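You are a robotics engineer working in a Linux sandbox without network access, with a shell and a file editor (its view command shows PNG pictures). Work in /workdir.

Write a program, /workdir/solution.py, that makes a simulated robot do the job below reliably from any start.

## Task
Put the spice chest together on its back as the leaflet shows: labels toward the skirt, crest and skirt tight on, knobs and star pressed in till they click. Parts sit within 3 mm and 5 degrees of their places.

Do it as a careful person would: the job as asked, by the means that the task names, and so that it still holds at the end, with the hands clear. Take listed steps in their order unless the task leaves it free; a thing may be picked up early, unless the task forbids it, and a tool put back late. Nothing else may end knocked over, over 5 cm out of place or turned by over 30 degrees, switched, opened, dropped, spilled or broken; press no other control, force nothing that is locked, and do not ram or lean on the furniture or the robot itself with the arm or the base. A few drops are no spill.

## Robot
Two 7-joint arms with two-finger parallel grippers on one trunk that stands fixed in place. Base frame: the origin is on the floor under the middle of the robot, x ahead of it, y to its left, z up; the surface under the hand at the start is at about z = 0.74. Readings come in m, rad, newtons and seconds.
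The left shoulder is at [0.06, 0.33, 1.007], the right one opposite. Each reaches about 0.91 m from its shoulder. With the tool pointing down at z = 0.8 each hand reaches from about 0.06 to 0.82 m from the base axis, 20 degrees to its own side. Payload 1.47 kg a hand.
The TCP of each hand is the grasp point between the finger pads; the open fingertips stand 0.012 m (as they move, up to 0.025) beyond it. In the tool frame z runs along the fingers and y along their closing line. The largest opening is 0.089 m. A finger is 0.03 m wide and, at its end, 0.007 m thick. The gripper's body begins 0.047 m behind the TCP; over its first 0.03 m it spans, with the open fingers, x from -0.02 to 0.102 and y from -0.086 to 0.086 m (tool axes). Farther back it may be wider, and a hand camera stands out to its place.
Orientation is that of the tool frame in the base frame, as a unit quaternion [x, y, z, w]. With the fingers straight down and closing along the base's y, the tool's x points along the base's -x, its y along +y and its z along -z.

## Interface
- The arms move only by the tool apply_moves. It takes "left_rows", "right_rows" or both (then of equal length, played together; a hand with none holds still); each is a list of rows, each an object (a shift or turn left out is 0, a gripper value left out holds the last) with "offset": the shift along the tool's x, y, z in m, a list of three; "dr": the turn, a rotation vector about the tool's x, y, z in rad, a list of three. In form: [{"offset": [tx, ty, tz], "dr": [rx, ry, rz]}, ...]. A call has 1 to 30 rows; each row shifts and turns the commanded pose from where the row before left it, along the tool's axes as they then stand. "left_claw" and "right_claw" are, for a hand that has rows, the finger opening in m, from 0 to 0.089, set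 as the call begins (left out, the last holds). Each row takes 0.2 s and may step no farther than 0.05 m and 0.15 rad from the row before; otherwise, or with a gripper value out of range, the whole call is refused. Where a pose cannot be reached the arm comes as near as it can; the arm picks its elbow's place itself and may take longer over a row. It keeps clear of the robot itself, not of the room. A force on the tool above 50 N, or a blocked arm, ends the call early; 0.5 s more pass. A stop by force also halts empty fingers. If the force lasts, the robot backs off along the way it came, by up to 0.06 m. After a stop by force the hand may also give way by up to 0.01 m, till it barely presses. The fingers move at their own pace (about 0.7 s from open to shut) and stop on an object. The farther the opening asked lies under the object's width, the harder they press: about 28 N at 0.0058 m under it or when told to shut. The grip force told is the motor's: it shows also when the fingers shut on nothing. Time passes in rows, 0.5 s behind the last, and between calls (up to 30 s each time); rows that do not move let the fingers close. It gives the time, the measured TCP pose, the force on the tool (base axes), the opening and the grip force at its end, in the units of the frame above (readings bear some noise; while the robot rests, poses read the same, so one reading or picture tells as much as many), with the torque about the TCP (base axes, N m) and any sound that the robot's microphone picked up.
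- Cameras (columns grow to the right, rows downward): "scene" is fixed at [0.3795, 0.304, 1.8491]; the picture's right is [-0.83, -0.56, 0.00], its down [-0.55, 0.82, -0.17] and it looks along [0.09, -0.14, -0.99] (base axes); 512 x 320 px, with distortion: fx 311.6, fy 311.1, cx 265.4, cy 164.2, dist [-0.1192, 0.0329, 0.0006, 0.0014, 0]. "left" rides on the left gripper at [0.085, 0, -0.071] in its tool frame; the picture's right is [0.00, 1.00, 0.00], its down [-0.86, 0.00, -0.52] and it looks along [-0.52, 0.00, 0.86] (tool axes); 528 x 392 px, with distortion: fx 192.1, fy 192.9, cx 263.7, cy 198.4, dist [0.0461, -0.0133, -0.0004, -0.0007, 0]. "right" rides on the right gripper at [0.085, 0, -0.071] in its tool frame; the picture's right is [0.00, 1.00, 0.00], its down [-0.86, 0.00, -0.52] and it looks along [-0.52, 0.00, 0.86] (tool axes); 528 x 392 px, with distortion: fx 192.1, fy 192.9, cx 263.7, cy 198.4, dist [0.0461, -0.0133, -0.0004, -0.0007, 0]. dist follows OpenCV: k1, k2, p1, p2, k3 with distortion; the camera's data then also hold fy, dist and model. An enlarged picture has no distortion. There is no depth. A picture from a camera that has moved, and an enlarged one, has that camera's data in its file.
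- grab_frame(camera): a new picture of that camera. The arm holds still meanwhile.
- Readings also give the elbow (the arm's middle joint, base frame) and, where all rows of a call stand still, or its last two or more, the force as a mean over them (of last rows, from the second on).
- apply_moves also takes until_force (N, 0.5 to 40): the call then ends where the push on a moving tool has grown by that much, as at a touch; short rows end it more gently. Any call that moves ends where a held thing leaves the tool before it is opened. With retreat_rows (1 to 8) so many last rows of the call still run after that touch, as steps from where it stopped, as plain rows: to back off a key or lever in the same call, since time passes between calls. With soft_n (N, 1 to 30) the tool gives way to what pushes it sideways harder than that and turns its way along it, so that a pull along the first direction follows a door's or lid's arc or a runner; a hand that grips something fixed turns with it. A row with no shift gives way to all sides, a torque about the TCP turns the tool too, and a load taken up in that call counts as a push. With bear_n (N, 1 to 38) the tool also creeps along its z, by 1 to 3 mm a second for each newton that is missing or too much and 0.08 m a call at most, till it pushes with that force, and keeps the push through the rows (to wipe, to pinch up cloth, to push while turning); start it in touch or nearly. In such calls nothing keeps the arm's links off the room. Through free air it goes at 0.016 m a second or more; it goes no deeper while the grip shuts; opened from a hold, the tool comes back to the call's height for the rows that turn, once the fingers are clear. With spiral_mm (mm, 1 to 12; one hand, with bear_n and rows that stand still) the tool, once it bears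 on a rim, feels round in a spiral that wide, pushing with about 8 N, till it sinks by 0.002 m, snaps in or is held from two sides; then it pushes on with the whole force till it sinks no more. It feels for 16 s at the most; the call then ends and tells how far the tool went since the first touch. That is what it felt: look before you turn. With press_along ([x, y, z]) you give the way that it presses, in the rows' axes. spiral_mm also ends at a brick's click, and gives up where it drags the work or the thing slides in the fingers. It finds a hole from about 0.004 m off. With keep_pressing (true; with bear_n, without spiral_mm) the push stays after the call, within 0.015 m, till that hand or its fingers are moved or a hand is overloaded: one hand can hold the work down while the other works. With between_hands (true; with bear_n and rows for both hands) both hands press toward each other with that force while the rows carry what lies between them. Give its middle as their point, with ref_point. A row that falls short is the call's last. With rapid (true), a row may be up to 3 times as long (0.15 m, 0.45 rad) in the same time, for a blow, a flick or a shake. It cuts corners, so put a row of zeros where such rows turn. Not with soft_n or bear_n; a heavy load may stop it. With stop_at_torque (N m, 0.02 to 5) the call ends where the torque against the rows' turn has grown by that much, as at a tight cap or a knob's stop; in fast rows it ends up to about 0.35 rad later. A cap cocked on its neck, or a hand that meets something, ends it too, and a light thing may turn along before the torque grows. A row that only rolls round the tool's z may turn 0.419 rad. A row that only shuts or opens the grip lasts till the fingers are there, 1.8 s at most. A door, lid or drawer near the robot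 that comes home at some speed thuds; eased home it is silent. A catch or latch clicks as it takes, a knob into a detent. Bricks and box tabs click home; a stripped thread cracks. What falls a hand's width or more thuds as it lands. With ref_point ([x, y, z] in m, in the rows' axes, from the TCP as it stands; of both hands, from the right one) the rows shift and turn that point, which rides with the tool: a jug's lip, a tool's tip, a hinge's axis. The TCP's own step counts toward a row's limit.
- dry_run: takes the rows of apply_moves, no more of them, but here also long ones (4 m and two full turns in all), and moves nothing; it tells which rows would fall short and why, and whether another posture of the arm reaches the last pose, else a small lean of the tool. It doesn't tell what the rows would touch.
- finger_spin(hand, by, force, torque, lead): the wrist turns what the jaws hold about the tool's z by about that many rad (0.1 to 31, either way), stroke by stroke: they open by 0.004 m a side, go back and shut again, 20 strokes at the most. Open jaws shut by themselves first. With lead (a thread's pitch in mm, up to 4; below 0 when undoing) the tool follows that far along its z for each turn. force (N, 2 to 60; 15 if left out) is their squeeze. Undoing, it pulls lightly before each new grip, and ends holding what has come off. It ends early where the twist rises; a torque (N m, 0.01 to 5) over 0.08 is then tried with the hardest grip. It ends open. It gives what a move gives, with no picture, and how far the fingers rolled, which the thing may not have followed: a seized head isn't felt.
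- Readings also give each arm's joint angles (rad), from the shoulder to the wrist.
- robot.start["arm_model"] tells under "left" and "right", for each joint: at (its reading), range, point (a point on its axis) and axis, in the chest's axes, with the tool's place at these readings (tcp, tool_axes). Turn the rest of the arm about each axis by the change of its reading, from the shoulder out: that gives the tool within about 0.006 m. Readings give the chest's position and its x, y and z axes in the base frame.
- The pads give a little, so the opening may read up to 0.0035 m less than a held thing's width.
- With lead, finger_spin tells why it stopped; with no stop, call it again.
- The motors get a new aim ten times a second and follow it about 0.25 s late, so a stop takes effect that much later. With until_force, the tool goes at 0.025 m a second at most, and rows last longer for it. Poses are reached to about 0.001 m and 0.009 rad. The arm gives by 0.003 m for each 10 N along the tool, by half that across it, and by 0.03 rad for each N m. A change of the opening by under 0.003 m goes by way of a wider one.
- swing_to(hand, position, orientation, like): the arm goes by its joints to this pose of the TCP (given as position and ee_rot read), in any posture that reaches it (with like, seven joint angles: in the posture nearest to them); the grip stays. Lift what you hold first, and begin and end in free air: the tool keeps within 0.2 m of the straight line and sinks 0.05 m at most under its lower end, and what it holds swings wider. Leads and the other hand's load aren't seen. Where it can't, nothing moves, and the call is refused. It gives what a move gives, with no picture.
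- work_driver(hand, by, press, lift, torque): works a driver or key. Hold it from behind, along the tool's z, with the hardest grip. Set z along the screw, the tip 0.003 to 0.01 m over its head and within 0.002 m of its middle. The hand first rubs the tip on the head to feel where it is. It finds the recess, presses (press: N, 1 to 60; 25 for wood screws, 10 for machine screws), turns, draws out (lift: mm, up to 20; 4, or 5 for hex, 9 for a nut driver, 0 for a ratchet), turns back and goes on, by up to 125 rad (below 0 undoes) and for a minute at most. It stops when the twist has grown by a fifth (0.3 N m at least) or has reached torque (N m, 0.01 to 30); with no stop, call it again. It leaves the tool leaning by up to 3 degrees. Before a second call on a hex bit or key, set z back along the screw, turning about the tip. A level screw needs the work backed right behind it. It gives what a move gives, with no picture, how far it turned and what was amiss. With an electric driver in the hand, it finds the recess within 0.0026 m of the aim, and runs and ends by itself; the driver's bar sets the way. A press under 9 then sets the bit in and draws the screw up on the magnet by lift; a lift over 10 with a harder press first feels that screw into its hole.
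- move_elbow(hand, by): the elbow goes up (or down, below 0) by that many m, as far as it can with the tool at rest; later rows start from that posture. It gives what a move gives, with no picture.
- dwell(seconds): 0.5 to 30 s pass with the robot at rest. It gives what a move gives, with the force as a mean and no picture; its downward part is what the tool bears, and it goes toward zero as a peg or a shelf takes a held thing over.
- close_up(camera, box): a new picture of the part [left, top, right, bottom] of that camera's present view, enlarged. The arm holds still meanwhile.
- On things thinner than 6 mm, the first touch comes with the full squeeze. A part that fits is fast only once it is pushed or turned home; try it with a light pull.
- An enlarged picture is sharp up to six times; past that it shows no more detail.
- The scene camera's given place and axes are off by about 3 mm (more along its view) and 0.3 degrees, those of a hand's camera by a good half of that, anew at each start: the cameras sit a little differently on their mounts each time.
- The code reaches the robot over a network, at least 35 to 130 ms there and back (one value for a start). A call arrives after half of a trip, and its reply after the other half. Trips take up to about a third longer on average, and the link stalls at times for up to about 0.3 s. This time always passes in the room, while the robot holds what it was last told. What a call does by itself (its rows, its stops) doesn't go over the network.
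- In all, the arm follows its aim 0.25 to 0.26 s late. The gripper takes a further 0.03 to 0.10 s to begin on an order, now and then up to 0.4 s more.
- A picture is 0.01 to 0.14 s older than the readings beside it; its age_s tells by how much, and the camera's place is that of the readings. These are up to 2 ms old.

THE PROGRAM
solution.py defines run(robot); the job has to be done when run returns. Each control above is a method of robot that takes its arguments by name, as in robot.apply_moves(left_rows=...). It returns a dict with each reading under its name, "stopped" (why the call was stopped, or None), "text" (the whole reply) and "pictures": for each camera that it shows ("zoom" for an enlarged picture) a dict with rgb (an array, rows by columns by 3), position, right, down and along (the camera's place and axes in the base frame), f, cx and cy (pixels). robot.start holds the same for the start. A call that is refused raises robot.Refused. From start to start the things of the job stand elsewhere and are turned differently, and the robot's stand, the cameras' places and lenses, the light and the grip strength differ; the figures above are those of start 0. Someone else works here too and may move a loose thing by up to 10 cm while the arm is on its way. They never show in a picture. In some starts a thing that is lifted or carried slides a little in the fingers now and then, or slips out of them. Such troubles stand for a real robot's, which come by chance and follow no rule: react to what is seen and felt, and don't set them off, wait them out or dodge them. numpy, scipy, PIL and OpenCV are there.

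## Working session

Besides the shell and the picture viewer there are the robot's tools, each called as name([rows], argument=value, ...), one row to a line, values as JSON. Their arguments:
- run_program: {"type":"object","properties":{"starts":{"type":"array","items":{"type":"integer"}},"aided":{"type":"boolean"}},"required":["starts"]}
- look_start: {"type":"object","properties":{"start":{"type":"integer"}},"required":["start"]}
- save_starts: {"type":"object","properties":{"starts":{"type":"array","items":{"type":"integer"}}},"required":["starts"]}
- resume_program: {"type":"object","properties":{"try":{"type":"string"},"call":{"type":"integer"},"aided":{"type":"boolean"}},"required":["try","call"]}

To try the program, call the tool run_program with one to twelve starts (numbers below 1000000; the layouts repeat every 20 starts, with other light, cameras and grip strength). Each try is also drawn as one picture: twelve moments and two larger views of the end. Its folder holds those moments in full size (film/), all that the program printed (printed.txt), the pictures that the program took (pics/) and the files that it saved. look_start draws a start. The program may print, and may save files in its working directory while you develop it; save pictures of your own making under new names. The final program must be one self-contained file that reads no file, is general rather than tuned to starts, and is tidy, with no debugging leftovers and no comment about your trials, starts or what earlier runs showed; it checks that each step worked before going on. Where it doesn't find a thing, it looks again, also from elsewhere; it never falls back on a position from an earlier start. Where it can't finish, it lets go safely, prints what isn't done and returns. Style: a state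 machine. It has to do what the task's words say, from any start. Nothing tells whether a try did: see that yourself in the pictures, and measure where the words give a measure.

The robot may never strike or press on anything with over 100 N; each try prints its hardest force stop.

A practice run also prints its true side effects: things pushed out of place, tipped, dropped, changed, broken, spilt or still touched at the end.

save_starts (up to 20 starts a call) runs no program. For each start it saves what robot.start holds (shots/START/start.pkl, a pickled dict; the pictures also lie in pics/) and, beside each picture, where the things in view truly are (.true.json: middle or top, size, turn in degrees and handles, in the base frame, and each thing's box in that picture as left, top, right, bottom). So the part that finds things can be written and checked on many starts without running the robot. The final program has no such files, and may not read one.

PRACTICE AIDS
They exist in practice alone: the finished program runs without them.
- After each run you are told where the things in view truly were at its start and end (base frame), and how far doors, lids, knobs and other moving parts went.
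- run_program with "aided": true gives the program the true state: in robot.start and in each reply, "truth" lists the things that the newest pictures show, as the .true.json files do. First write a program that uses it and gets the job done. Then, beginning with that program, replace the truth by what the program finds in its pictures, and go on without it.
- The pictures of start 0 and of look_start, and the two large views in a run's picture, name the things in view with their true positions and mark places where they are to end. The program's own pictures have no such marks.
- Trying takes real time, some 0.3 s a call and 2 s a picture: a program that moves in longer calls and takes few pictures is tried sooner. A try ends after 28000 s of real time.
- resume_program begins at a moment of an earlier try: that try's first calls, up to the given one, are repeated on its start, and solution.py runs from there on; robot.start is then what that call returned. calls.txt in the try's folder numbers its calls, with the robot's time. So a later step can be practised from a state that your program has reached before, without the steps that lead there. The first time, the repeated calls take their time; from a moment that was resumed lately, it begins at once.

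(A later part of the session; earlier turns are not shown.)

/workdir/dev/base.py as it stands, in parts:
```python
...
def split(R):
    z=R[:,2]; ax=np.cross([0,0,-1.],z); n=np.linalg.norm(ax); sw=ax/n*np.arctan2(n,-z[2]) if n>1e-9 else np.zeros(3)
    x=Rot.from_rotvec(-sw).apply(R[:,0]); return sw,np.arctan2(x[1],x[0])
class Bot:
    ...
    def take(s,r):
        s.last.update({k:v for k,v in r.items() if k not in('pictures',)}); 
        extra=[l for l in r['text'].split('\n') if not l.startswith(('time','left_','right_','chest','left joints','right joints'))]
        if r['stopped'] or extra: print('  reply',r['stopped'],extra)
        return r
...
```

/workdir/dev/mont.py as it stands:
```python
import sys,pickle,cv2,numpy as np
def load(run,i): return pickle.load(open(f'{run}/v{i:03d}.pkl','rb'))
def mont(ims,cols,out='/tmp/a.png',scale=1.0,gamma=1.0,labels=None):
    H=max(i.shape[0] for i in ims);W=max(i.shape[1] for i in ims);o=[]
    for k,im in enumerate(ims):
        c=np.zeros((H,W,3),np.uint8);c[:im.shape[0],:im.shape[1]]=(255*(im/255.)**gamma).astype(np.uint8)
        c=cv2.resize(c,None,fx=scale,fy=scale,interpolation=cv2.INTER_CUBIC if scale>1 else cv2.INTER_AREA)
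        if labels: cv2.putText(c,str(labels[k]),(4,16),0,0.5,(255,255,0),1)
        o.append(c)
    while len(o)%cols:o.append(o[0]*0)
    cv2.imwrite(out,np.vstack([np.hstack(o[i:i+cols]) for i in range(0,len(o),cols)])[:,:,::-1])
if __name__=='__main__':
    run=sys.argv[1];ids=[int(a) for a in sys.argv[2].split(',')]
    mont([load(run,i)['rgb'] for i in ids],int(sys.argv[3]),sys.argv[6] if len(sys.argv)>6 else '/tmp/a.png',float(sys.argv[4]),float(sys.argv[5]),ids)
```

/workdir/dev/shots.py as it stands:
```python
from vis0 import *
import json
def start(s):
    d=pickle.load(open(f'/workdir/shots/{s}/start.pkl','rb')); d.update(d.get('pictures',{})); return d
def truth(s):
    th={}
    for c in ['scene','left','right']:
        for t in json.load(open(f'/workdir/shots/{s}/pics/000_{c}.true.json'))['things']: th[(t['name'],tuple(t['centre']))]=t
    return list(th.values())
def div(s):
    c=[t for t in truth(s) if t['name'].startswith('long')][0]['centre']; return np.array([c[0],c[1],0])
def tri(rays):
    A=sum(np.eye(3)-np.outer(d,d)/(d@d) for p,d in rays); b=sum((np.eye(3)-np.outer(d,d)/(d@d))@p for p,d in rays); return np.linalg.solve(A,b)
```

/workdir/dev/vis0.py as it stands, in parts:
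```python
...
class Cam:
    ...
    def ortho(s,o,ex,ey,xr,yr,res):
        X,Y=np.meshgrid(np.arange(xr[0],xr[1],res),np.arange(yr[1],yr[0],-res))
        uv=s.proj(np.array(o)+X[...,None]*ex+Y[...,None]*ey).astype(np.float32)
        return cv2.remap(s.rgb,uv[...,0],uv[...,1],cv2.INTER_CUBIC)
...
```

View /tmp/a.png

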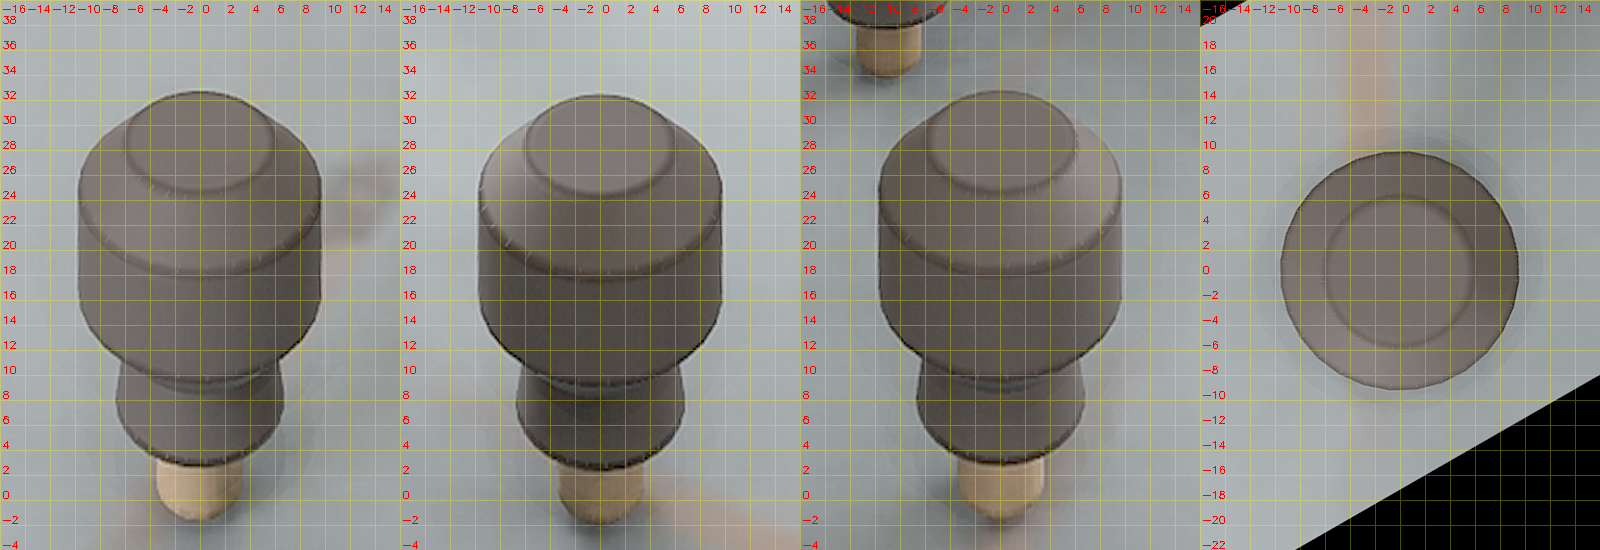

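View /tmp/b.png

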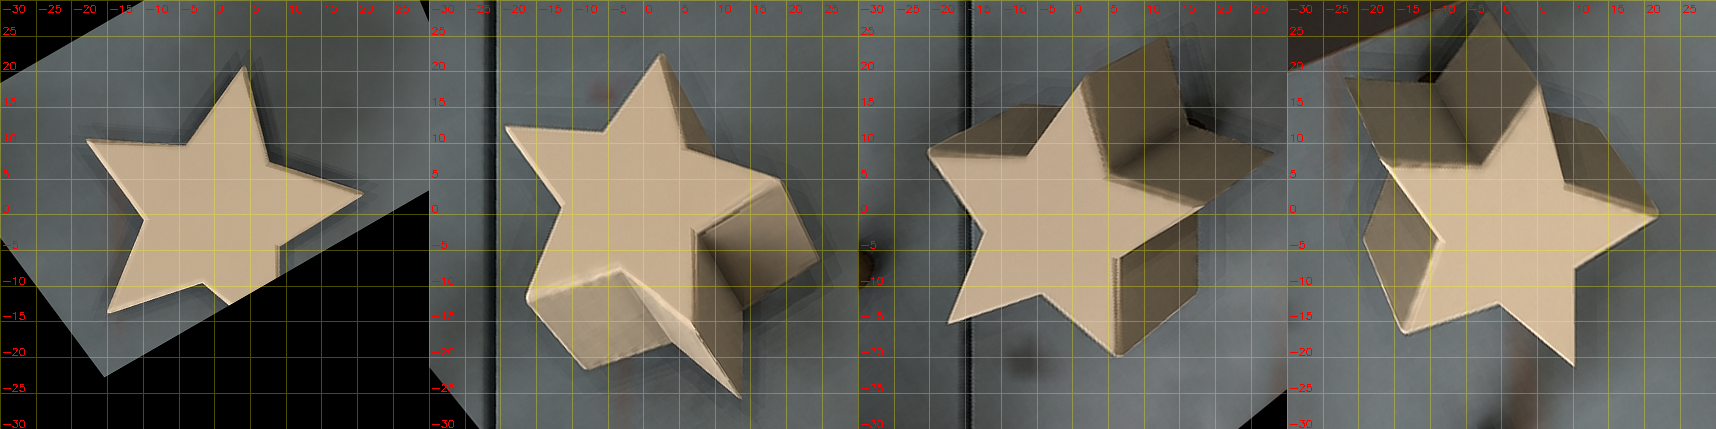

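View /tmp/c.png

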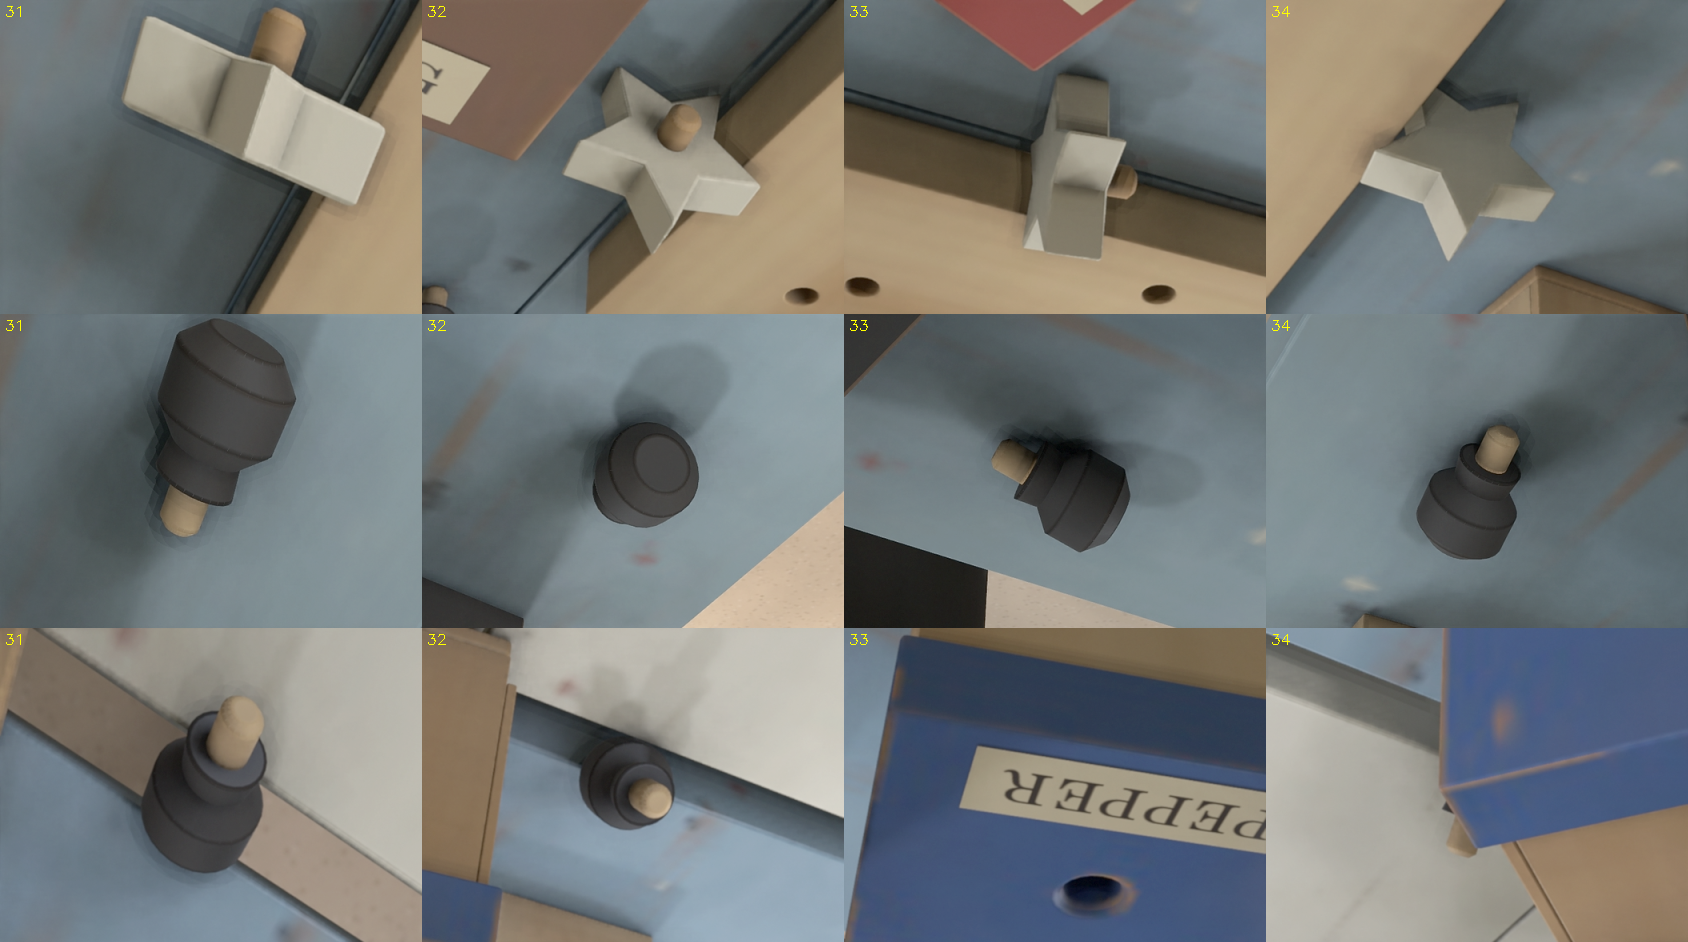

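```bash
cd /workdir/dev
python - <<'EOF'
from shots import *
ims=[]
for s in range(20):
    d=start(s)['scene']; c=Cam(d)
    print(s,np.round(c.p,2),np.round(c.R[:,2],2),round(d['f']),set(round(t['centre'][2],3) for t in truth(s) if 'spice drawer' in t['name']))
    o=div(s)
    ims.append(c.ortho(o+[0,0,.75],np.array([0,-1,0]),np.array([1,0,0]),(-.25,.95),(-.42,.3),0.003))
mont(ims,4,'/tmp/a.png',1.0,0.8,[str(i) for i in range(20)])
EOF
```

```text
0 [0.38 0.3  1.85] [ 0.09 -0.14 -0.99] 312 {0.774}
1 [0.42 0.39 1.83] [ 0.19 -0.15 -0.97] 302 {0.774}
2 [0.22 0.03 1.82] [ 0.34  0.13 -0.93] 378 {0.774}
3 [0.32 0.17 1.86] [ 0.23 -0.08 -0.97] 390 {0.774}
4 [0.32 0.13 1.85] [ 0.31 -0.05 -0.95] 399 {0.774}
5 [0.35 0.12 1.92] [ 0.19  0.02 -0.98] 328 {0.774}
6 [0.07 0.43 2.16] [ 0.28 -0.18 -0.94] 399 {0.774}
7 [0.24 0.37 2.14] [ 0.26 -0.2  -0.95] 399 {0.774}
8 [ 0.28 -0.09  1.8 ] [ 0.31  0.12 -0.94] 387 {0.774}
9 [ 0.09 -0.05  2.13] [ 0.36  0.15 -0.92] 399 {0.774}
10 [0.08 0.43 2.15] [ 0.32 -0.17 -0.93] 399 {0.774}
11 [ 0.39 -0.07  1.8 ] [ 0.19  0.26 -0.95] 320 {0.774}
12 [0.19 0.1  1.81] [ 0.31  0.05 -0.95] 348 {0.774}
13 [ 0.35 -0.01  1.81] [ 0.23  0.13 -0.97] 317 {0.774}
14 [0.15 0.27 2.22] [ 0.29 -0.09 -0.95] 399 {0.774}
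15 [0.31 0.24 1.83] [ 0.22  0.03 -0.98] 319 {0.774}
16 [0.33 1.15 1.61] [ 0.23 -0.77 -0.6 ] 399 {0.774}
17 [0.03 0.14 2.17] [ 0.33 -0.   -0.94] 399 {0.774}
18 [0.4  0.02 1.92] [ 0.19  0.03 -0.98] 330 {0.774}
19 [0.37 0.27 1.87] [ 0.16 -0.1  -0.98] 326 {0.774}
```

View /tmp/a.png

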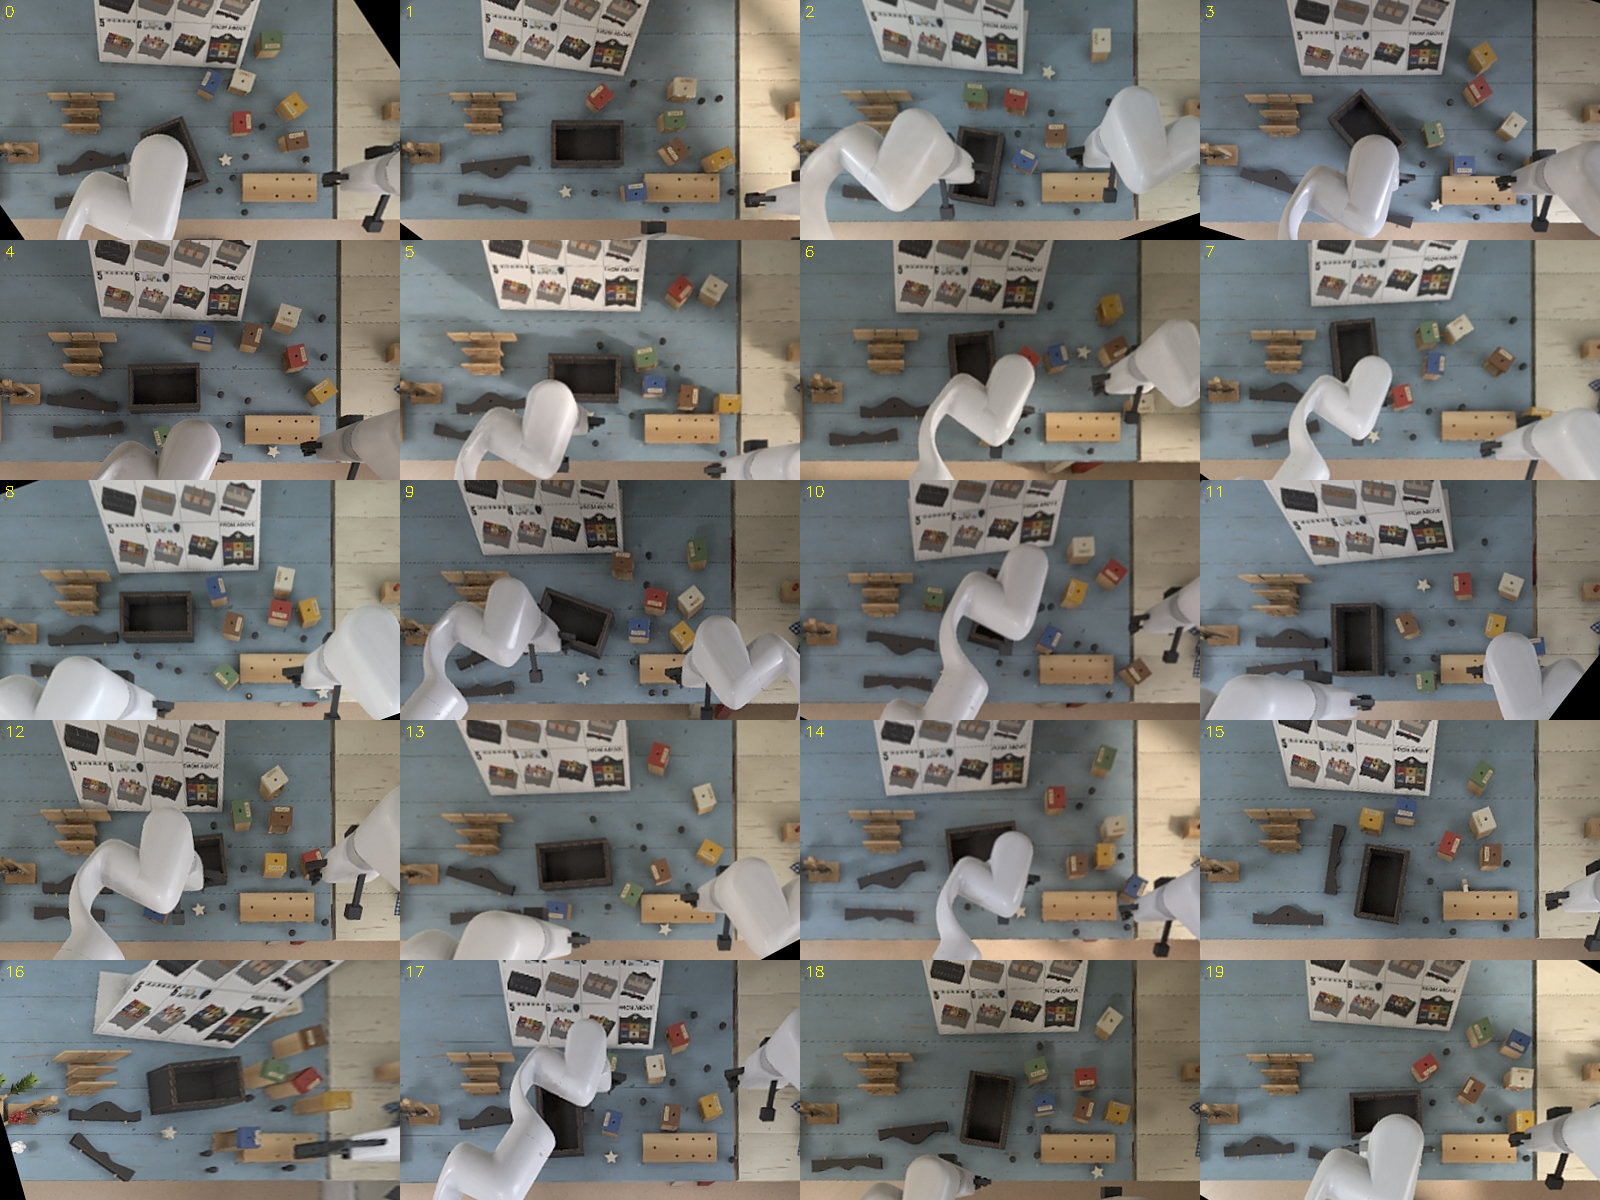

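```bash
cd /workdir/dev; python - <<'EOF'
from shots import *
d=start(0); m=d['arm_model']
print(m.keys()); 
for h in ('left','right'):
    print(h,m[h].keys())
    for k,v in m[h].items():
        if k=='joints':
            for j in v: print('  ',j)
        else: print(k,v)
print([k for k in d.keys()])
print({k:(v if k!='rgb' else v.shape) for k,v in d['left'].items()})
EOF
```

```text
dict_keys(['left', 'right'])
left dict_keys(['at', 'range', 'point', 'axis', 'slides', 'tcp', 'tool_axes'])
at [1.07792, -0.47124, -0.7299, 1.97728, -0.30805, 1.52926, -2.72376]
range [[-3.05433, 3.05433], [-2.02458, 2.05949], [-3.05433, 3.05433], [-0.05236, 3.15905], [-3.05433, 3.05433], [-1.65806, 3.10669], [-3.05433, 3.05433]]
point [[0.06, 0.33, 0.0], [0.06, 0.33, 0.0], [-0.0029, 0.4472, 0.2611], [0.0444, 0.433, 0.2788], [0.3695, 0.3143, 0.3384], [0.3695, 0.3143, 0.3384], [0.4389, 0.2835, 0.2414]]
axis [[0.0, 0.0, -1.0], [0.881, 0.4731, 0.0], [0.2148, -0.4, -0.891], [0.3755, 0.876, -0.3027], [-0.9131, 0.4057, 0.0415], [0.406, 0.9139, 0.0001], [-0.0001, -0.0001, 1.0]]
slides [False, False, False, False, False, False, False]
tcp [0.4389, 0.2835, 0.0916]
tool_axes [[-1.0, 0.0002, -0.0001], [0.0002, 1.0, 0.0001], [0.0001, 0.0001, -1.0]]
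right dict_keys(['at', 'range', 'point', 'axis', 'slides', 'tcp', 'tool_axes'])
at [1.45508, -0.31049, -0.86656, 1.99648, -0.24051, 1.3563, -2.47627]
range [[-3.05433, 3.05433], [-2.02458, 2.05949], [-3.05433, 3.05433], [-0.05236, 3.15905], [-3.05433, 3.05433], [-1.65806, 3.10669], [-3.05433, 3.05433]]
point [[0.06, -0.33, 0.0], [0.06, -0.33, 0.0], [0.0497, -0.4189, 0.279], [0.0931, -0.3914, 0.2894], [0.3805, -0.1896, 0.29], [0.3805, -0.1896, 0.29], [0.4403, -0.1427, 0.193]]
axis [[0.0, 0.0, 1.0], [-0.9933, 0.1155, 0.0], [-0.0353, -0.3035, 0.9522], [-0.5593, 0.7956, 0.2329], [0.7689, 0.6029, -0.213], [-0.617, 0.787, 0.0001], [-0.0002, 0.0, -1.0]]
slides [False, False, False, False, False, False, False]
tcp [0.4403, -0.1427, 0.0432]
tool_axes [[-1.0, 0.0003, 0.0002], [0.0003, 1.0, 0.0], [-0.0002, 0.0, -1.0]]
['stopped', 'text', 'time', 'left_position', 'left_ee_rot', 'left_ft_force', 'left_torque', 'left_grip_width', 'left_gripper_force', 'left_joint angles', 'left_elbow', 'right_position', 'right_ee_rot', 'right_ft_force', 'right_torque', 'right_grip_width', 'right_gripper_force', 'right_joint angles', 'right_elbow', 'chest position', 'chest axes', 'pictures', 'arm_model', 'scene', 'right', 'left']
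{'position': array([0.3539, 0.2833, 1.1691]), 'right': array([ 1.3e-03,  1.0e+00, -3.0e-04]), 'down': array([ 0.8556, -0.001 ,  0.5177]), 'along': array([ 0.5177, -0.0009, -0.8556]), 'f': 192.1, 'cx': 263.7, 'cy': 198.4, 'fy': 192.9, 'dist': array([ 0.0461, -0.0133, -0.0004, -0.0007,  0.    ]), 'model': 'radial', 'age_s': 0.067, 'rgb': (392, 528, 3)}
```

```bash
cd /workdir/dev; python - <<'EOF'
from vis0 import *
run='../runs/005_start2'; corr={h:np.load(f'/tmp/corr2{h}.npy') for h in ('left','right')}
ims=[]
for i in (1,2,3,7,8,9,13,14,15,19,20,21,25,26,27,4,5,6,10,11,12,16,17,18,22,23,24,28,29,30):
    ims.append(load(run,i)['rgb'])
mont(ims,6,'/tmp/a.png',0.55,0.8,(1,2,3,7,8,9,13,14,15,19,20,21,25,26,27,4,5,6,10,11,12,16,17,18,22,23,24,28,29,30))
EOF
```

```text
(no output)
```

View /tmp/a.png

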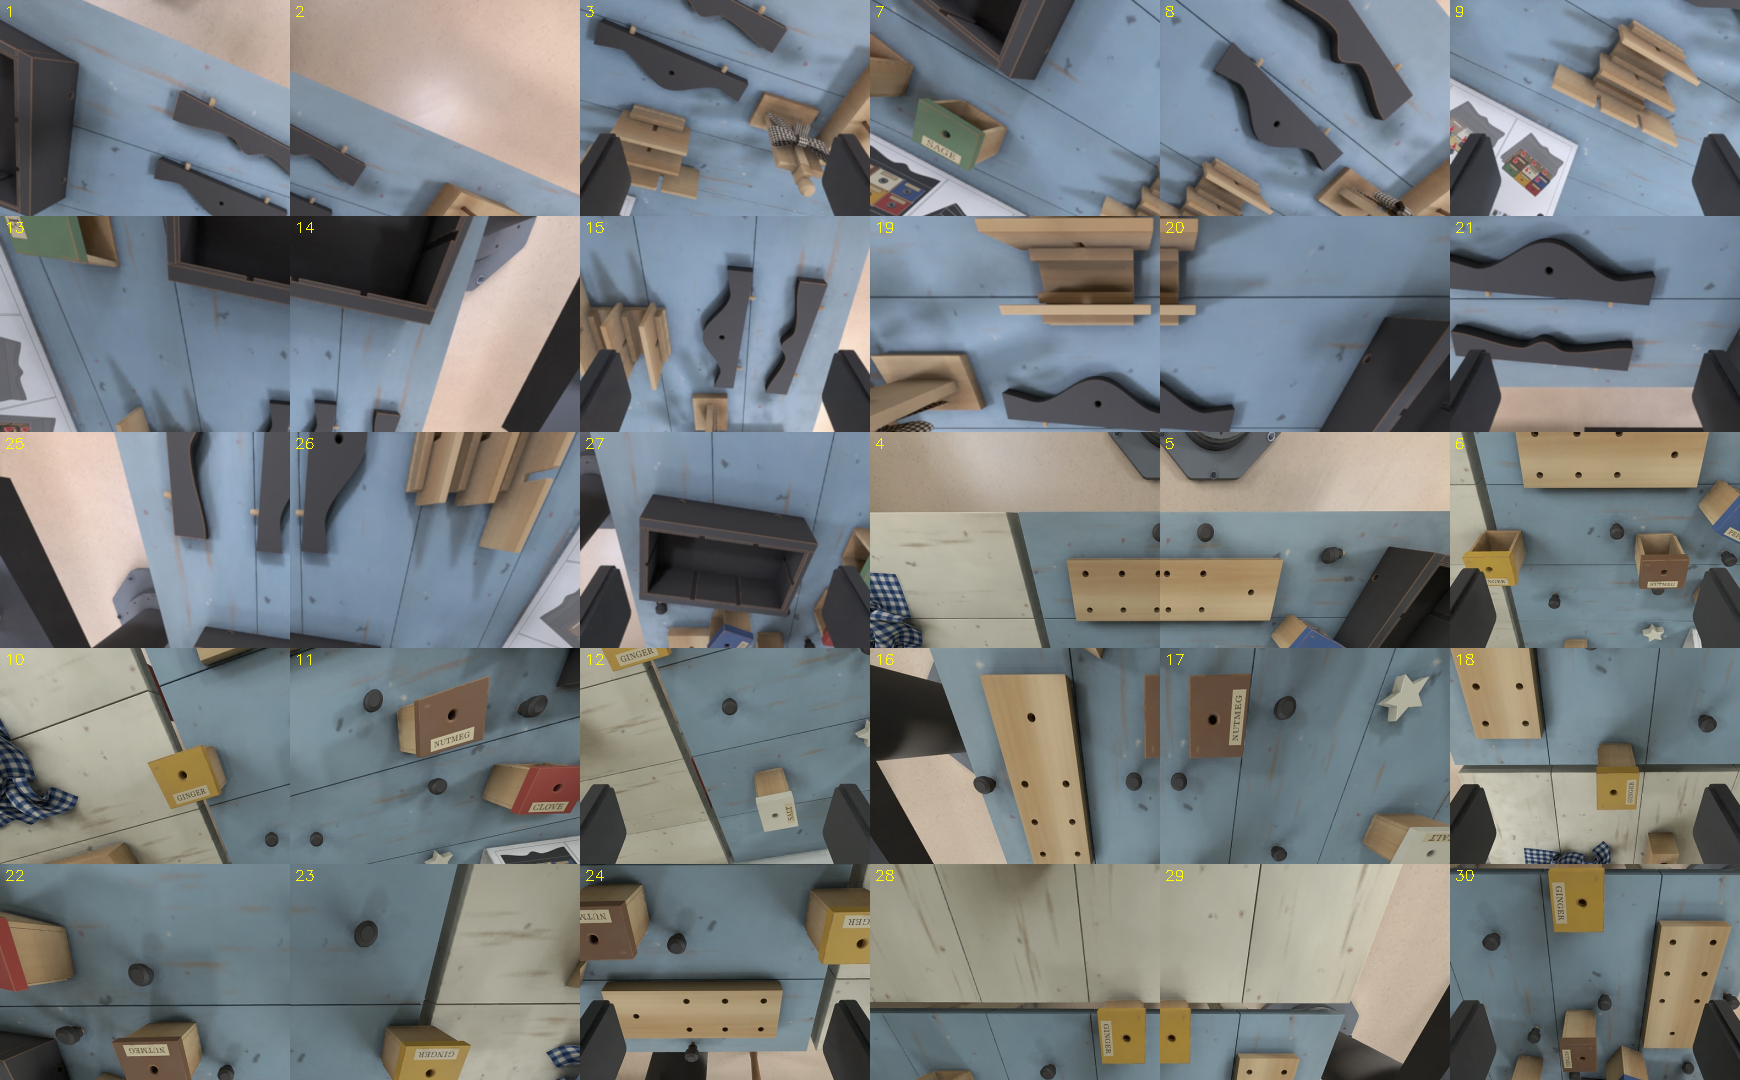

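```bash
mkdir -p /workdir/src; cd /workdir/src; cat > 00_head.py <<'EOF'
"""Assembles the spice chest on its back, in the order of the leaflet.

The program is a state machine (class Job). It surveys the table with the hand cameras, fits a
model of every part to the pictures, and then places one part after the other. Each step looks
again before it grips and before it lets go, and is checked before the next one begins.

Units are metres, radians and newtons. A pose is a 4 x 4 matrix in the robot's base frame.
"""
import itertools
from dataclasses import dataclass, field

import cv2
import numpy as np
from scipy import ndimage
from scipy.optimize import least_squares, linear_sum_assignment
from scipy.spatial import ConvexHull
from scipy.spatial.transform import Rotation

MM = 0.001
DEG = np.pi / 180
TABLE = 0.74
X, Y, Z = np.eye(3)
EOF
cat > 10_geometry.py <<'EOF'


# ---------------------------------------------------------------------------------------------
# Geometry
# ---------------------------------------------------------------------------------------------

def pose(position=(0, 0, 0), rotation=np.eye(3)):
    """Pose or poses from positions (..., 3) and rotation matrices (..., 3, 3)."""
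    position, rotation = np.asarray(position, float), np.asarray(rotation, float)
    result = np.zeros(np.broadcast_shapes(position.shape[:-1], rotation.shape[:-2]) + (4, 4))
    result[..., :3, :3], result[..., :3, 3], result[..., 3, 3] = rotation, position, 1
    return result


def shift(x=0.0, y=0.0, z=0.0):
    return pose(np.stack(np.broadcast_arrays(x, y, z), -1))


def turn(axis, angle):
    """Pose or poses that turn about a unit axis through the origin."""
    angle = np.asarray(angle, float)[..., None, None]
    cross = np.cross(np.eye(3), axis)
    return pose(rotation=np.eye(3) + np.sin(angle) * cross + (1 - np.cos(angle)) * cross @ cross)


def twist(vector):
    """Pose or poses from six numbers: a shift and a rotation vector."""
    vector = np.asarray(vector, float)
    rotation = Rotation.from_rotvec(vector[..., 3:].reshape(-1, 3)).as_matrix()
    return pose(vector[..., :3], rotation.reshape(vector.shape[:-1] + (3, 3)))


def untwist(frame):
    vector = Rotation.from_matrix(frame[..., :3, :3].reshape(-1, 3, 3)).as_rotvec()
    return np.concatenate([frame[..., :3, 3], vector.reshape(frame.shape[:-2] + (3,))], -1)


def inverse(frame):
    back = np.swapaxes(frame[..., :3, :3], -1, -2)
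    return pose(-(back @ frame[..., :3, 3:])[..., 0], back)


def rotate(frame, vectors):
    return vectors @ np.swapaxes(frame[..., :3, :3], -1, -2)


def place(frame, points):
    """Points (n, 3) of a frame, or of many frames, in the frame's parent."""
    return rotate(frame, points) + frame[..., None, :3, 3]


def product(*stacks):
    """All products of one pose from each stack, as one stack."""
    result = np.eye(4)[None]
    for stack in stacks:
        result = (result[:, None] @ np.reshape(stack, (1, -1, 4, 4))).reshape(-1, 4, 4)
    return result


def norm(vectors):
    return np.linalg.norm(vectors, axis=-1)


def unit(vectors):
    return vectors / np.maximum(norm(vectors), 1e-12)[..., None]


def wrap(angle):
    return (angle + np.pi) % (2 * np.pi) - np.pi


def round_the_clock(count):
    return turn(Z, np.arange(count) * 2 * np.pi / count)


def raised(frame, height):
    return shift(z=height) @ frame


def apart(a, b):
    """Distance and angle between poses."""
    trace = np.einsum('...ij,...ij->...', a[..., :3, :3], b[..., :3, :3])
    return norm(a[..., :3, 3] - b[..., :3, 3]), np.arccos(np.clip((trace - 1) / 2, -1, 1))


def lean(frame):
    """Angle between a frame's z axis and the vertical."""
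    return np.arccos(np.clip(frame[..., 2, 2], -1, 1))


DOWN = turn(X, np.pi)
EOF
cat > 20_kinematics.py <<'EOF'


# ---------------------------------------------------------------------------------------------
# Kinematics
# ---------------------------------------------------------------------------------------------

class Chain:
    """Forward and inverse kinematics of one arm, for stacks of postures or poses."""

    JOINT_MARGIN = 0.15
    WRIST_REACH = 0.638

    def __init__(self, start, side):
        model = start['arm_model'][side]
        chest = pose(start['chest position'], np.transpose(start['chest axes']))
        self.at = np.array(model['at'])
        self.limits = np.array(model['range']).T
        self.points = place(chest, np.array(model['point']))
        self.axes = unit(rotate(chest, np.array(model['axis'])))
        axes = Rotation.from_matrix(np.transpose(model['tool_axes'])).as_matrix()
        self.tool = chest @ pose(model['tcp'], axes)
        self.shoulder = self.points[0]
        self.sense = np.sign(self.axes[0, 2])

    def forward(self, joints):
        """Tool poses, and the points and axes of all joints."""
        frame, points, axes = np.eye(4), [], []
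        for i, (point, axis) in enumerate(zip(self.points, self.axes)):
            frame = frame @ pose(point) @ turn(axis, joints[..., i] - self.at[i]) @ pose(-point)
            points.append(frame[..., :3, :3] @ point + frame[..., :3, 3])
            axes.append(frame[..., :3, :3] @ axis)
        return frame @ self.tool, np.stack(points, -2), np.stack(axes, -2)

    def stretch(self, tools):
        """Rough distance from the shoulder to the wrist, as a share of what the arm can span."""
        along = tools[..., :3, 2]
        flange = tools[..., :3, 3] - 0.247 * along - self.shoulder
        forearm = unit(flange) - 0.35 * Z
        outward = unit(forearm - np.sum(forearm * along, -1, keepdims=True) * along)
        return norm(flange - 0.076 * outward) / self.WRIST_REACH

    def solve(self, tools):
        """Postures with the elbow up for a stack of tool poses, and which of them are good."""
        offset = tools[:, :3, 3] - self.shoulder
        azimuth = np.arctan2(offset[:, 1], offset[:, 0])
        side = tools[:, :3, 1]
        yaw = np.arctan2(side[:, 0], -side[:, 1])
        outward = np.sum(tools[:, :2, 2] * unit(offset[:, :2]), -1)
        joints = np.zeros((len(tools), 7))
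        joints[:, 0] = self.sense * azimuth
        joints[:, 3] = 1.2
        joints[:, 5] = 1.2 - 1.5 * np.arcsin(np.clip(outward, -1, 1))
        joints[:, 6] = -self.sense * wrap(yaw - azimuth)
        upright = np.array([0, 0, 0.5, 0, 0.15, 0, 0])
        for step in range(22):
            tool, points, axes = self.forward(joints)
            spin = untwist(tools @ inverse(tool))[:, 3:]
            error = np.concatenate([tools[:, :3, 3] - tool[:, :3, 3], 0.3 * spin], -1)
            rows = np.concatenate([np.cross(axes, tool[:, None, :3, 3] - points), 0.3 * axes], -1)
            columns = np.swapaxes(rows, 1, 2)
            pull = -upright * joints * (step < 16)
            wanted = error[..., None] - columns @ pull[..., None]
            change = pull + (rows @ np.linalg.solve(columns @ rows + 1e-4 * np.eye(6), wanted))[..., 0]
            joints += change / np.maximum(1, np.abs(change).max(-1, keepdims=True) / 0.4)
        joints[:, 6] = wrap(joints[:, 6])
        inside = (joints > self.limits[0] + self.JOINT_MARGIN) & (joints < self.limits[1] - self.JOINT_MARGIN)
        span = norm(points[:, 4] - self.shoulder)
        good = (inside.all(-1) & (norm(error) < 0.5 * MM) & (span < self.WRIST_REACH) & (span > 0.19)
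                & (np.abs(joints[:, 2]) < 0.9) & (np.abs(joints[:, 4]) < 1.9))
        return joints, good
EOF
cat > ../dev/build.py <<'EOF'
"""build.py [extra files...]: concatenates src/*.py (and dev extras) into solution.py; lib() imports them"""
import glob,sys,types
def text(extra=()):
    return ''.join(open(f).read() for f in sorted(glob.glob('/workdir/src/*.py')))+''.join('\n'+open('/workdir/dev/'+f).read() for f in extra)
if __name__=='__main__':
    open('/workdir/solution.py','w').write(text(sys.argv[1:])); open('/workdir/dev/lib.py','w').write(text())
EOF
cd ../dev; python build.py; python - <<'EOF'
from lib import *
from shots import start
import time
st=start(0)
for side in ('left','right'):
    c=Chain(st,side); print(c.shoulder,c.sense)
    for tilt in (0,30,60):
      for rel in (0,45,90,135):
        r=np.arange(0.15,0.92,0.01); az=0.3
        T=shift(c.shoulder[0]+r*np.cos(az),c.shoulder[1]+r*np.sin(az),0.79)@turn(Z,az+rel*DEG)@DOWN@turn(Y,tilt*DEG)
        t=time.time(); q,ok=c.solve(T); dt=time.time()-t
        s=c.stretch(T)
        if side=='left' or rel==45: print(side,tilt,rel,''.join('#' if o else '.' for o in ok),r[ok].max().round(2) if ok.any() else None,r[s<1].max().round(2),q[ok][len(q[ok])//2].round(2) if ok.any() else '',round(dt,3))
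EOF
```

```text
[0.060166 0.329888 1.0071  ] -1.0
left 0 0 ............#############################################.................... 0.71 0.71 [-0.3   0.34  0.    2.16  0.    0.64 -0.  ] 0.057
left 0 45 ............#############################################.................... 0.71 0.71 [-0.3   0.34  0.    2.16  0.    0.64  0.79] 0.057
left 0 90 ............#############################################.................... 0.71 0.71 [-0.3   0.34  0.    2.16  0.    0.64  1.57] 0.056
left 0 135 ............#############################################.................... 0.71 0.71 [-0.3   0.34  0.    2.16  0.    0.64  2.36] 0.056
left 30 0 .......................#############################################......... 0.82 0.82 [-0.3   0.51  0.    2.17  0.   -0.06 -0.  ] 0.057
left 30 45 .....................############################################............ 0.79 0.79 [-0.11  0.49 -0.14  2.04 -0.91  0.41  1.67] 0.05
left 30 90 ........################################################..................... 0.7 0.7 [-0.04  0.38 -0.07  2.14 -0.67  0.86  2.27] 0.029
left 30 135 .##############################################.............................. 0.61 0.61 [-0.11  0.35 -0.03  2.14 -0.32  1.11  2.73] 0.032
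left 60 0 ..........................##############################################..... 0.86 0.86 [-0.3   0.81 -0.    2.14 -0.   -0.86  0.  ] 0.03
left 60 45 ...........................................................#########......... 0.82 0.82 [-0.01  1.1  -0.24  1.17 -1.27  0.66  2.  ] 0.029
left 60 90 .........############################################........................ 0.67 0.66 [ 0.19  0.61 -0.1   1.98 -0.92  1.29  2.59] 0.029
left 60 135 ...............######################........................................ 0.51 0.51 [ 0.02  0.8  -0.06  1.59 -0.42  1.71  2.77] 0.03
[ 0.060034 -0.330112  1.0071  ] 1.0
right 0 45 ............#############################################.................... 0.71 0.71 [ 0.3   0.34  0.    2.16  0.    0.64 -0.79] 0.029
right 30 45 .....................############################################............ 0.79 0.79 [ 0.11  0.49  0.14  2.04  0.91  0.41 -1.67] 0.031
right 60 45 ...........................................................#########......... 0.82 0.82 [ 0.01  1.1   0.24  1.17  1.27  0.66 -2.01] 0.029
```

```bash
cd /workdir/dev; cat > e3.py <<'EOF'
def run(robot):
    b=Bot(robot); h='left'; c=Chain(robot.start,h); log=open('log.txt','w')
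    def P(*a): print(*a,file=log,flush=True)
    MOUNT=pose([0.085,0,-0.0703],np.c_[[0,1,0],[-np.cos(.5434),0,-np.sin(.5434)],[-np.sin(.5434),0,np.cos(.5434)]])
    def exact():
        d=list(robot.grab_frame(camera=h)['pictures'].values())[0]
        R=Rotation.from_matrix(np.c_[d['right'],d['down'],d['along']]).as_matrix()
        return pose(d['position'],R)@inverse(MOUNT)
    def swing(T):
        q,ok=c.solve(T[None]); q0=np.array(b.last[h+'_joint angles']); t0=b.last['time']
        try: r=b.take(robot.swing_to(hand=h,position=T[:3,3].tolist(),orientation=Rotation.from_matrix(T[:3,:3]).as_quat().tolist(),like=q[0].tolist()))
        except robot.Refused as e: P('refused',e); return
        dt=r['time']-t0; E=exact()
        P('swing',ok,'dq',np.round(q[0]-q0,2),'dt',round(dt,2),'qerr',np.round(np.array(r[h+'_joint angles'])-q[0],2),'err',np.round(untwist(inverse(T)@E)*1000,1),r['text'].split('\n')[0][:80])
        return E
    def tl(x,y,z,yaw,tilt=0): return shift(x,y,z)@turn(Z,yaw*DEG)@DOWN@turn(Y,tilt*DEG)
    for T in (tl(.44,.28,1.05,-150),tl(.5,.45,1.0,-90),tl(.5,.15,1.0,-90),tl(.5,.15,1.0,90),tl(.5,.17,1.0,90),tl(.6,.3,.95,0,50),tl(.6,.3,.95,0,-25),tl(.3,.5,1.0,-130),tl(.6,.2,.95,140),tl(.5,.3,.95,10)):
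        E=swing(T)
    for d in ([.5,0,0,0,0,0],[-.5,0,0,0,0,0],[0,.5,0,0,0,0],[0,-.5,0,0,0,0],[0,0,0,0,0,3],[0,0,0,0,0,-3],[0,0,0,0,0,8],[0,0,0,3,0,0],[0,0,0,-3,0,0],[0,0,0,0,3,0],[2,-2,0,0,-3,-10],[0,0,40,0,0,0],[0,0,40,0,0,0],[0,0,-40,0,0,0],[0,0,-40,0,0,0],[0]*6):
        d=np.array(d)/1000; t0=b.last['time']
        r=b.take(robot.apply_moves(left_rows=[{'offset':d[:3].tolist(),'dr':d[3:].tolist()}])); E2=exact()
        P('row',d*1000,'did',np.round(untwist(inverse(E)@E2)*1000,2),'F',r[h+'_ft_force'],round(r['time']-t0,2)); E=E2
EOF
python build.py base.py e3.py
```

```text
(no output)
```

run_program(starts=[14])

```text
start 14: the program ran to its end; ended at 47 s after 52 calls; force stops 0; side effects: none; picture: runs/006_start14/film.png
truly, at the start (base frame, m): black spice chest case middle [0.602, 0.191, 0.771], turned 97.0 degrees; long slotted divider middle [0.704, 0.485, 0.776], turned -90.0 degrees; short slotted divider middle [0.616, 0.485, 0.776], turned -90.0 degrees; short slotted divider middle [0.66, 0.485, 0.776], turned -90.0 degrees; red spice drawer middle [0.744, -0.022, 0.774], turned -178.0 degrees; yellow spice drawer middle [0.579, -0.165, 0.774], turned 1.0 degrees; green spice drawer middle [0.858, -0.165, 0.774], turned 162.0 degrees; blue spice drawer middle [0.484, -0.251, 0.774], turned -28.0 degrees; cream spice drawer middle [0.662, -0.196, 0.774], turned -79.0 degrees; brown spice drawer middle [0.551, -0.086, 0.774], turned -177.0 degrees; arched crest board middle [0.528, 0.46, 0.748], turned 106.0 degrees; scalloped skirt board middle [0.419, 0.499, 0.748], turned 88.0 degrees; wooden drawer knob middle [0.36, -0.089, 0.754], turned -54.0 degrees; wooden drawer knob middle [0.437, 0.234, 0.754],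 turned -31.0 degrees; wooden drawer knob middle [0.375, -0.241, 0.754], turned 149.0 degrees; wooden drawer knob middle [0.586, -0.223, 0.754], turned -121.0 degrees
truly, at the end (base frame, m): black spice chest case middle [0.602, 0.191, 0.771], turned 97.0 degrees; long slotted divider middle [0.704, 0.485, 0.776], turned -90.0 degrees; short slotted divider middle [0.616, 0.485, 0.776], turned -90.0 degrees; short slotted divider middle [0.66, 0.485, 0.776], turned -90.0 degrees; red spice drawer middle [0.744, -0.022, 0.774], turned -178.0 degrees; yellow spice drawer middle [0.579, -0.165, 0.774], turned 1.0 degrees; green spice drawer middle [0.858, -0.165, 0.774], turned 162.0 degrees; blue spice drawer middle [0.484, -0.251, 0.774], turned -28.0 degrees; cream spice drawer middle [0.662, -0.196, 0.774], turned -79.0 degrees; brown spice drawer middle [0.551, -0.086, 0.774], turned -177.0 degrees; arched crest board middle [0.528, 0.46, 0.748], turned 106.0 degrees; scalloped skirt board middle [0.419, 0.499, 0.748], turned 88.0 degrees; wooden drawer knob middle [0.36, -0.089, 0.754], turned -54.0 degrees; wooden drawer knob middle [0.437, 0.234, 0.754], turned -31.0 degrees; wooden drawer knob middle [0.375, -0.241, 0.754], turned 149.0 degrees; wooden drawer knob middle [0.586, -0.223, 0.754], turned -121.0 degrees
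```

```bash
cd /workdir; cat $(ls -d runs/*_start14 | tail -1)/log.txt
```

```text
swing [ True] dq [-0.56 -0.08  0.24  0.04  0.06  0.05  0.18] dt 1.4 qerr [ 0.02  0.   -0.02 -0.   -0.    0.    0.01] err [-0.1  0.3 -0.5  2.3 -0.8 -5.9] time: 1.4
swing [ True] dq [-0.42  0.26  0.02 -0.11  0.   -0.15  0.64] dt 2.3 qerr [ 0.05  0.   -0.05 -0.   -0.    0.    0.01] err [ 0.9  0.1  0.  -0.7  0.5 -1. ] time: 3.7
swing [ True] dq [ 0.6   0.06  0.05 -0.07  0.    0.    0.65] dt 2.3 qerr [-0.28  0.    0.28 -0.    0.    0.   -0.  ] err [-0.9 -0.  -0.  -0.4  0.6 -1.5] time: 6.0
swing [ True] dq [ 0.28 -0.   -0.28  0.   -0.   -0.    3.14] dt 5.1 qerr [-0.27 -0.    0.27  0.    0.   -0.   -0.  ] err [-0.3  0.1 -0.1 -4.7 -0.9  0.8] time: 11.1
swing [ True] dq [ 0.23 -0.02 -0.27  0.02 -0.    0.   -0.04] dt 1.2 qerr [-0.25 -0.    0.25  0.    0.01 -0.   -0.01] err [-0.1  0.4  0.1 -4.7 -1.1  0.5] time: 12.3
swing [ True] dq [ 0.07  0.04 -0.24  0.57  0.42 -1.51 -2.21] dt 3.3 qerr [-0.1   0.    0.1  -0.    0.01 -0.   -0.01] err [ 0.5 -0.4 -0.   1.5  3.2 -4.3] time: 15.6
swing [ True] dq [-0.02  0.66 -0.11 -1.45 -0.42  2.12  0.35] dt 3.2 qerr [-0.   -0.    0.    0.01 -0.   -0.01 -0.  ] err [ 0.5  0.1  0.4 -1.8  4.   0.5] time: 18.8
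swing [ True] dq [-0.66 -1.31 -0.    1.4  -0.02 -0.52 -2.93] dt 4.1 qerr [ 0.03 -0.   -0.02  0.   -0.02  0.    0.02] err [ 0.6 -0.7 -0.2  2.8 -0.6 -1.3] time: 22.9
swing [ True] dq [ 0.82  0.94  0.02 -0.8   0.02 -0.14  5.55] dt 7.0 qerr [ 0.03  0.   -0.04 -0.    0.01  0.   -0.01] err [ 0.   0.3 -0.  -0.9 -0.6  1. ] time: 29.9
swing [ True] dq [-0.2  -0.38  0.04  0.47 -0.01 -0.09 -2.43] dt 3.6 qerr [ 0.01 -0.   -0.01  0.   -0.   -0.   -0.  ] err [ 0.2  0.4 -0.1 -2.3  3.6  2.2] time: 33.5
row [0.5 0.  0.  0.  0.  0. ] did [ 0.15  0.18  0.16  0.29 -0.48 -0.76] F [0.6, -0.2, 0.3] 0.8
row [-0.5  0.   0.   0.   0.   0. ] did [-0.    0.01 -0.   -0.07 -0.   -0.07] F [0.2, -0.1, -0.1] 0.8
row [0.  0.5 0.  0.  0.  0. ] did [ 0.    0.   -0.    0.   -0.   -0.05] F [0.1, -0.1, -0.5] 0.8
row [ 0.  -0.5  0.   0.   0.   0. ] did [ 0.   -0.    0.   -0.    0.    0.05] F [-0.2, 0.1, 0.3] 0.8
row [0. 0. 0. 0. 0. 3.] did [ 0.   -0.01  0.    0.04  0.01  0.03] F [-0.5, -0.2, -0.4] 0.8
row [ 0.  0.  0.  0.  0. -3.] did [-0.    0.01 -0.   -0.04 -0.01 -0.03] F [0.9, 0.3, 0.0] 0.8
row [0. 0. 0. 0. 0. 8.] did [ 0.33 -1.05 -0.14  0.14 -0.5   8.19] F [-0.5, -0.2, -0.3] 0.9
row [0. 0. 0. 3. 0. 0.] did [-0.42  1.18 -0.01  0.2  -0.11  0.7 ] F [0.2, 0.5, 0.9] 0.8
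row [ 0.  0.  0. -3.  0.  0.] did [ 0.14 -0.15 -0.09 -0.09  0.08 -0.25] F [-0.6, 0.1, -0.7] 0.8
row [0. 0. 0. 0. 3. 0.] did [-0.    0.   -0.    0.   -0.04 -0.  ] F [-1.2, 0.8, 0.5] 0.8
row [  2.  -2.   0.   0.  -3. -10.] did [ 2.34 -3.    0.49 -0.13 -0.14 -8.91] F [0.4, 0.1, 0.0] 0.8
row [ 0.  0. 40.  0.  0.  0.] did [-0.78  0.84 40.98  0.45 -1.37  0.79] F [0.5, 0.0, 0.0] 0.8
row [ 0.  0. 40.  0.  0.  0.] did [ 1.00e-02 -3.00e-01  4.03e+01 -2.70e-01  2.00e-02 -4.10e-01] F [-0.4, -0.5, 1.1] 0.9
row [  0.   0. -40.   0.   0.   0.] did [  1.14  -0.11 -40.21  -0.34   3.44  -0.58] F [0.9, -0.1, -1.0] 0.8
row [  0.   0. -40.   0.   0.   0.] did [-6.900e-01 -1.000e-02 -4.097e+01 -2.000e-02  4.500e-01  5.000e-01] F [-0.1, -0.6, -0.3] 0.8
row [0. 0. 0. 0. 0. 0.] did [-0.12 -0.13  0.34  0.49 -1.89 -0.07] F [0.7, -0.5, 1.1] 0.8
```

```bash
cd /workdir/dev
python mont.py ../runs/004_start4 5,6,7,8,9,10,14,15,13 3 1.1 0.6 /tmp/a.png
```

```text
(no output)
```

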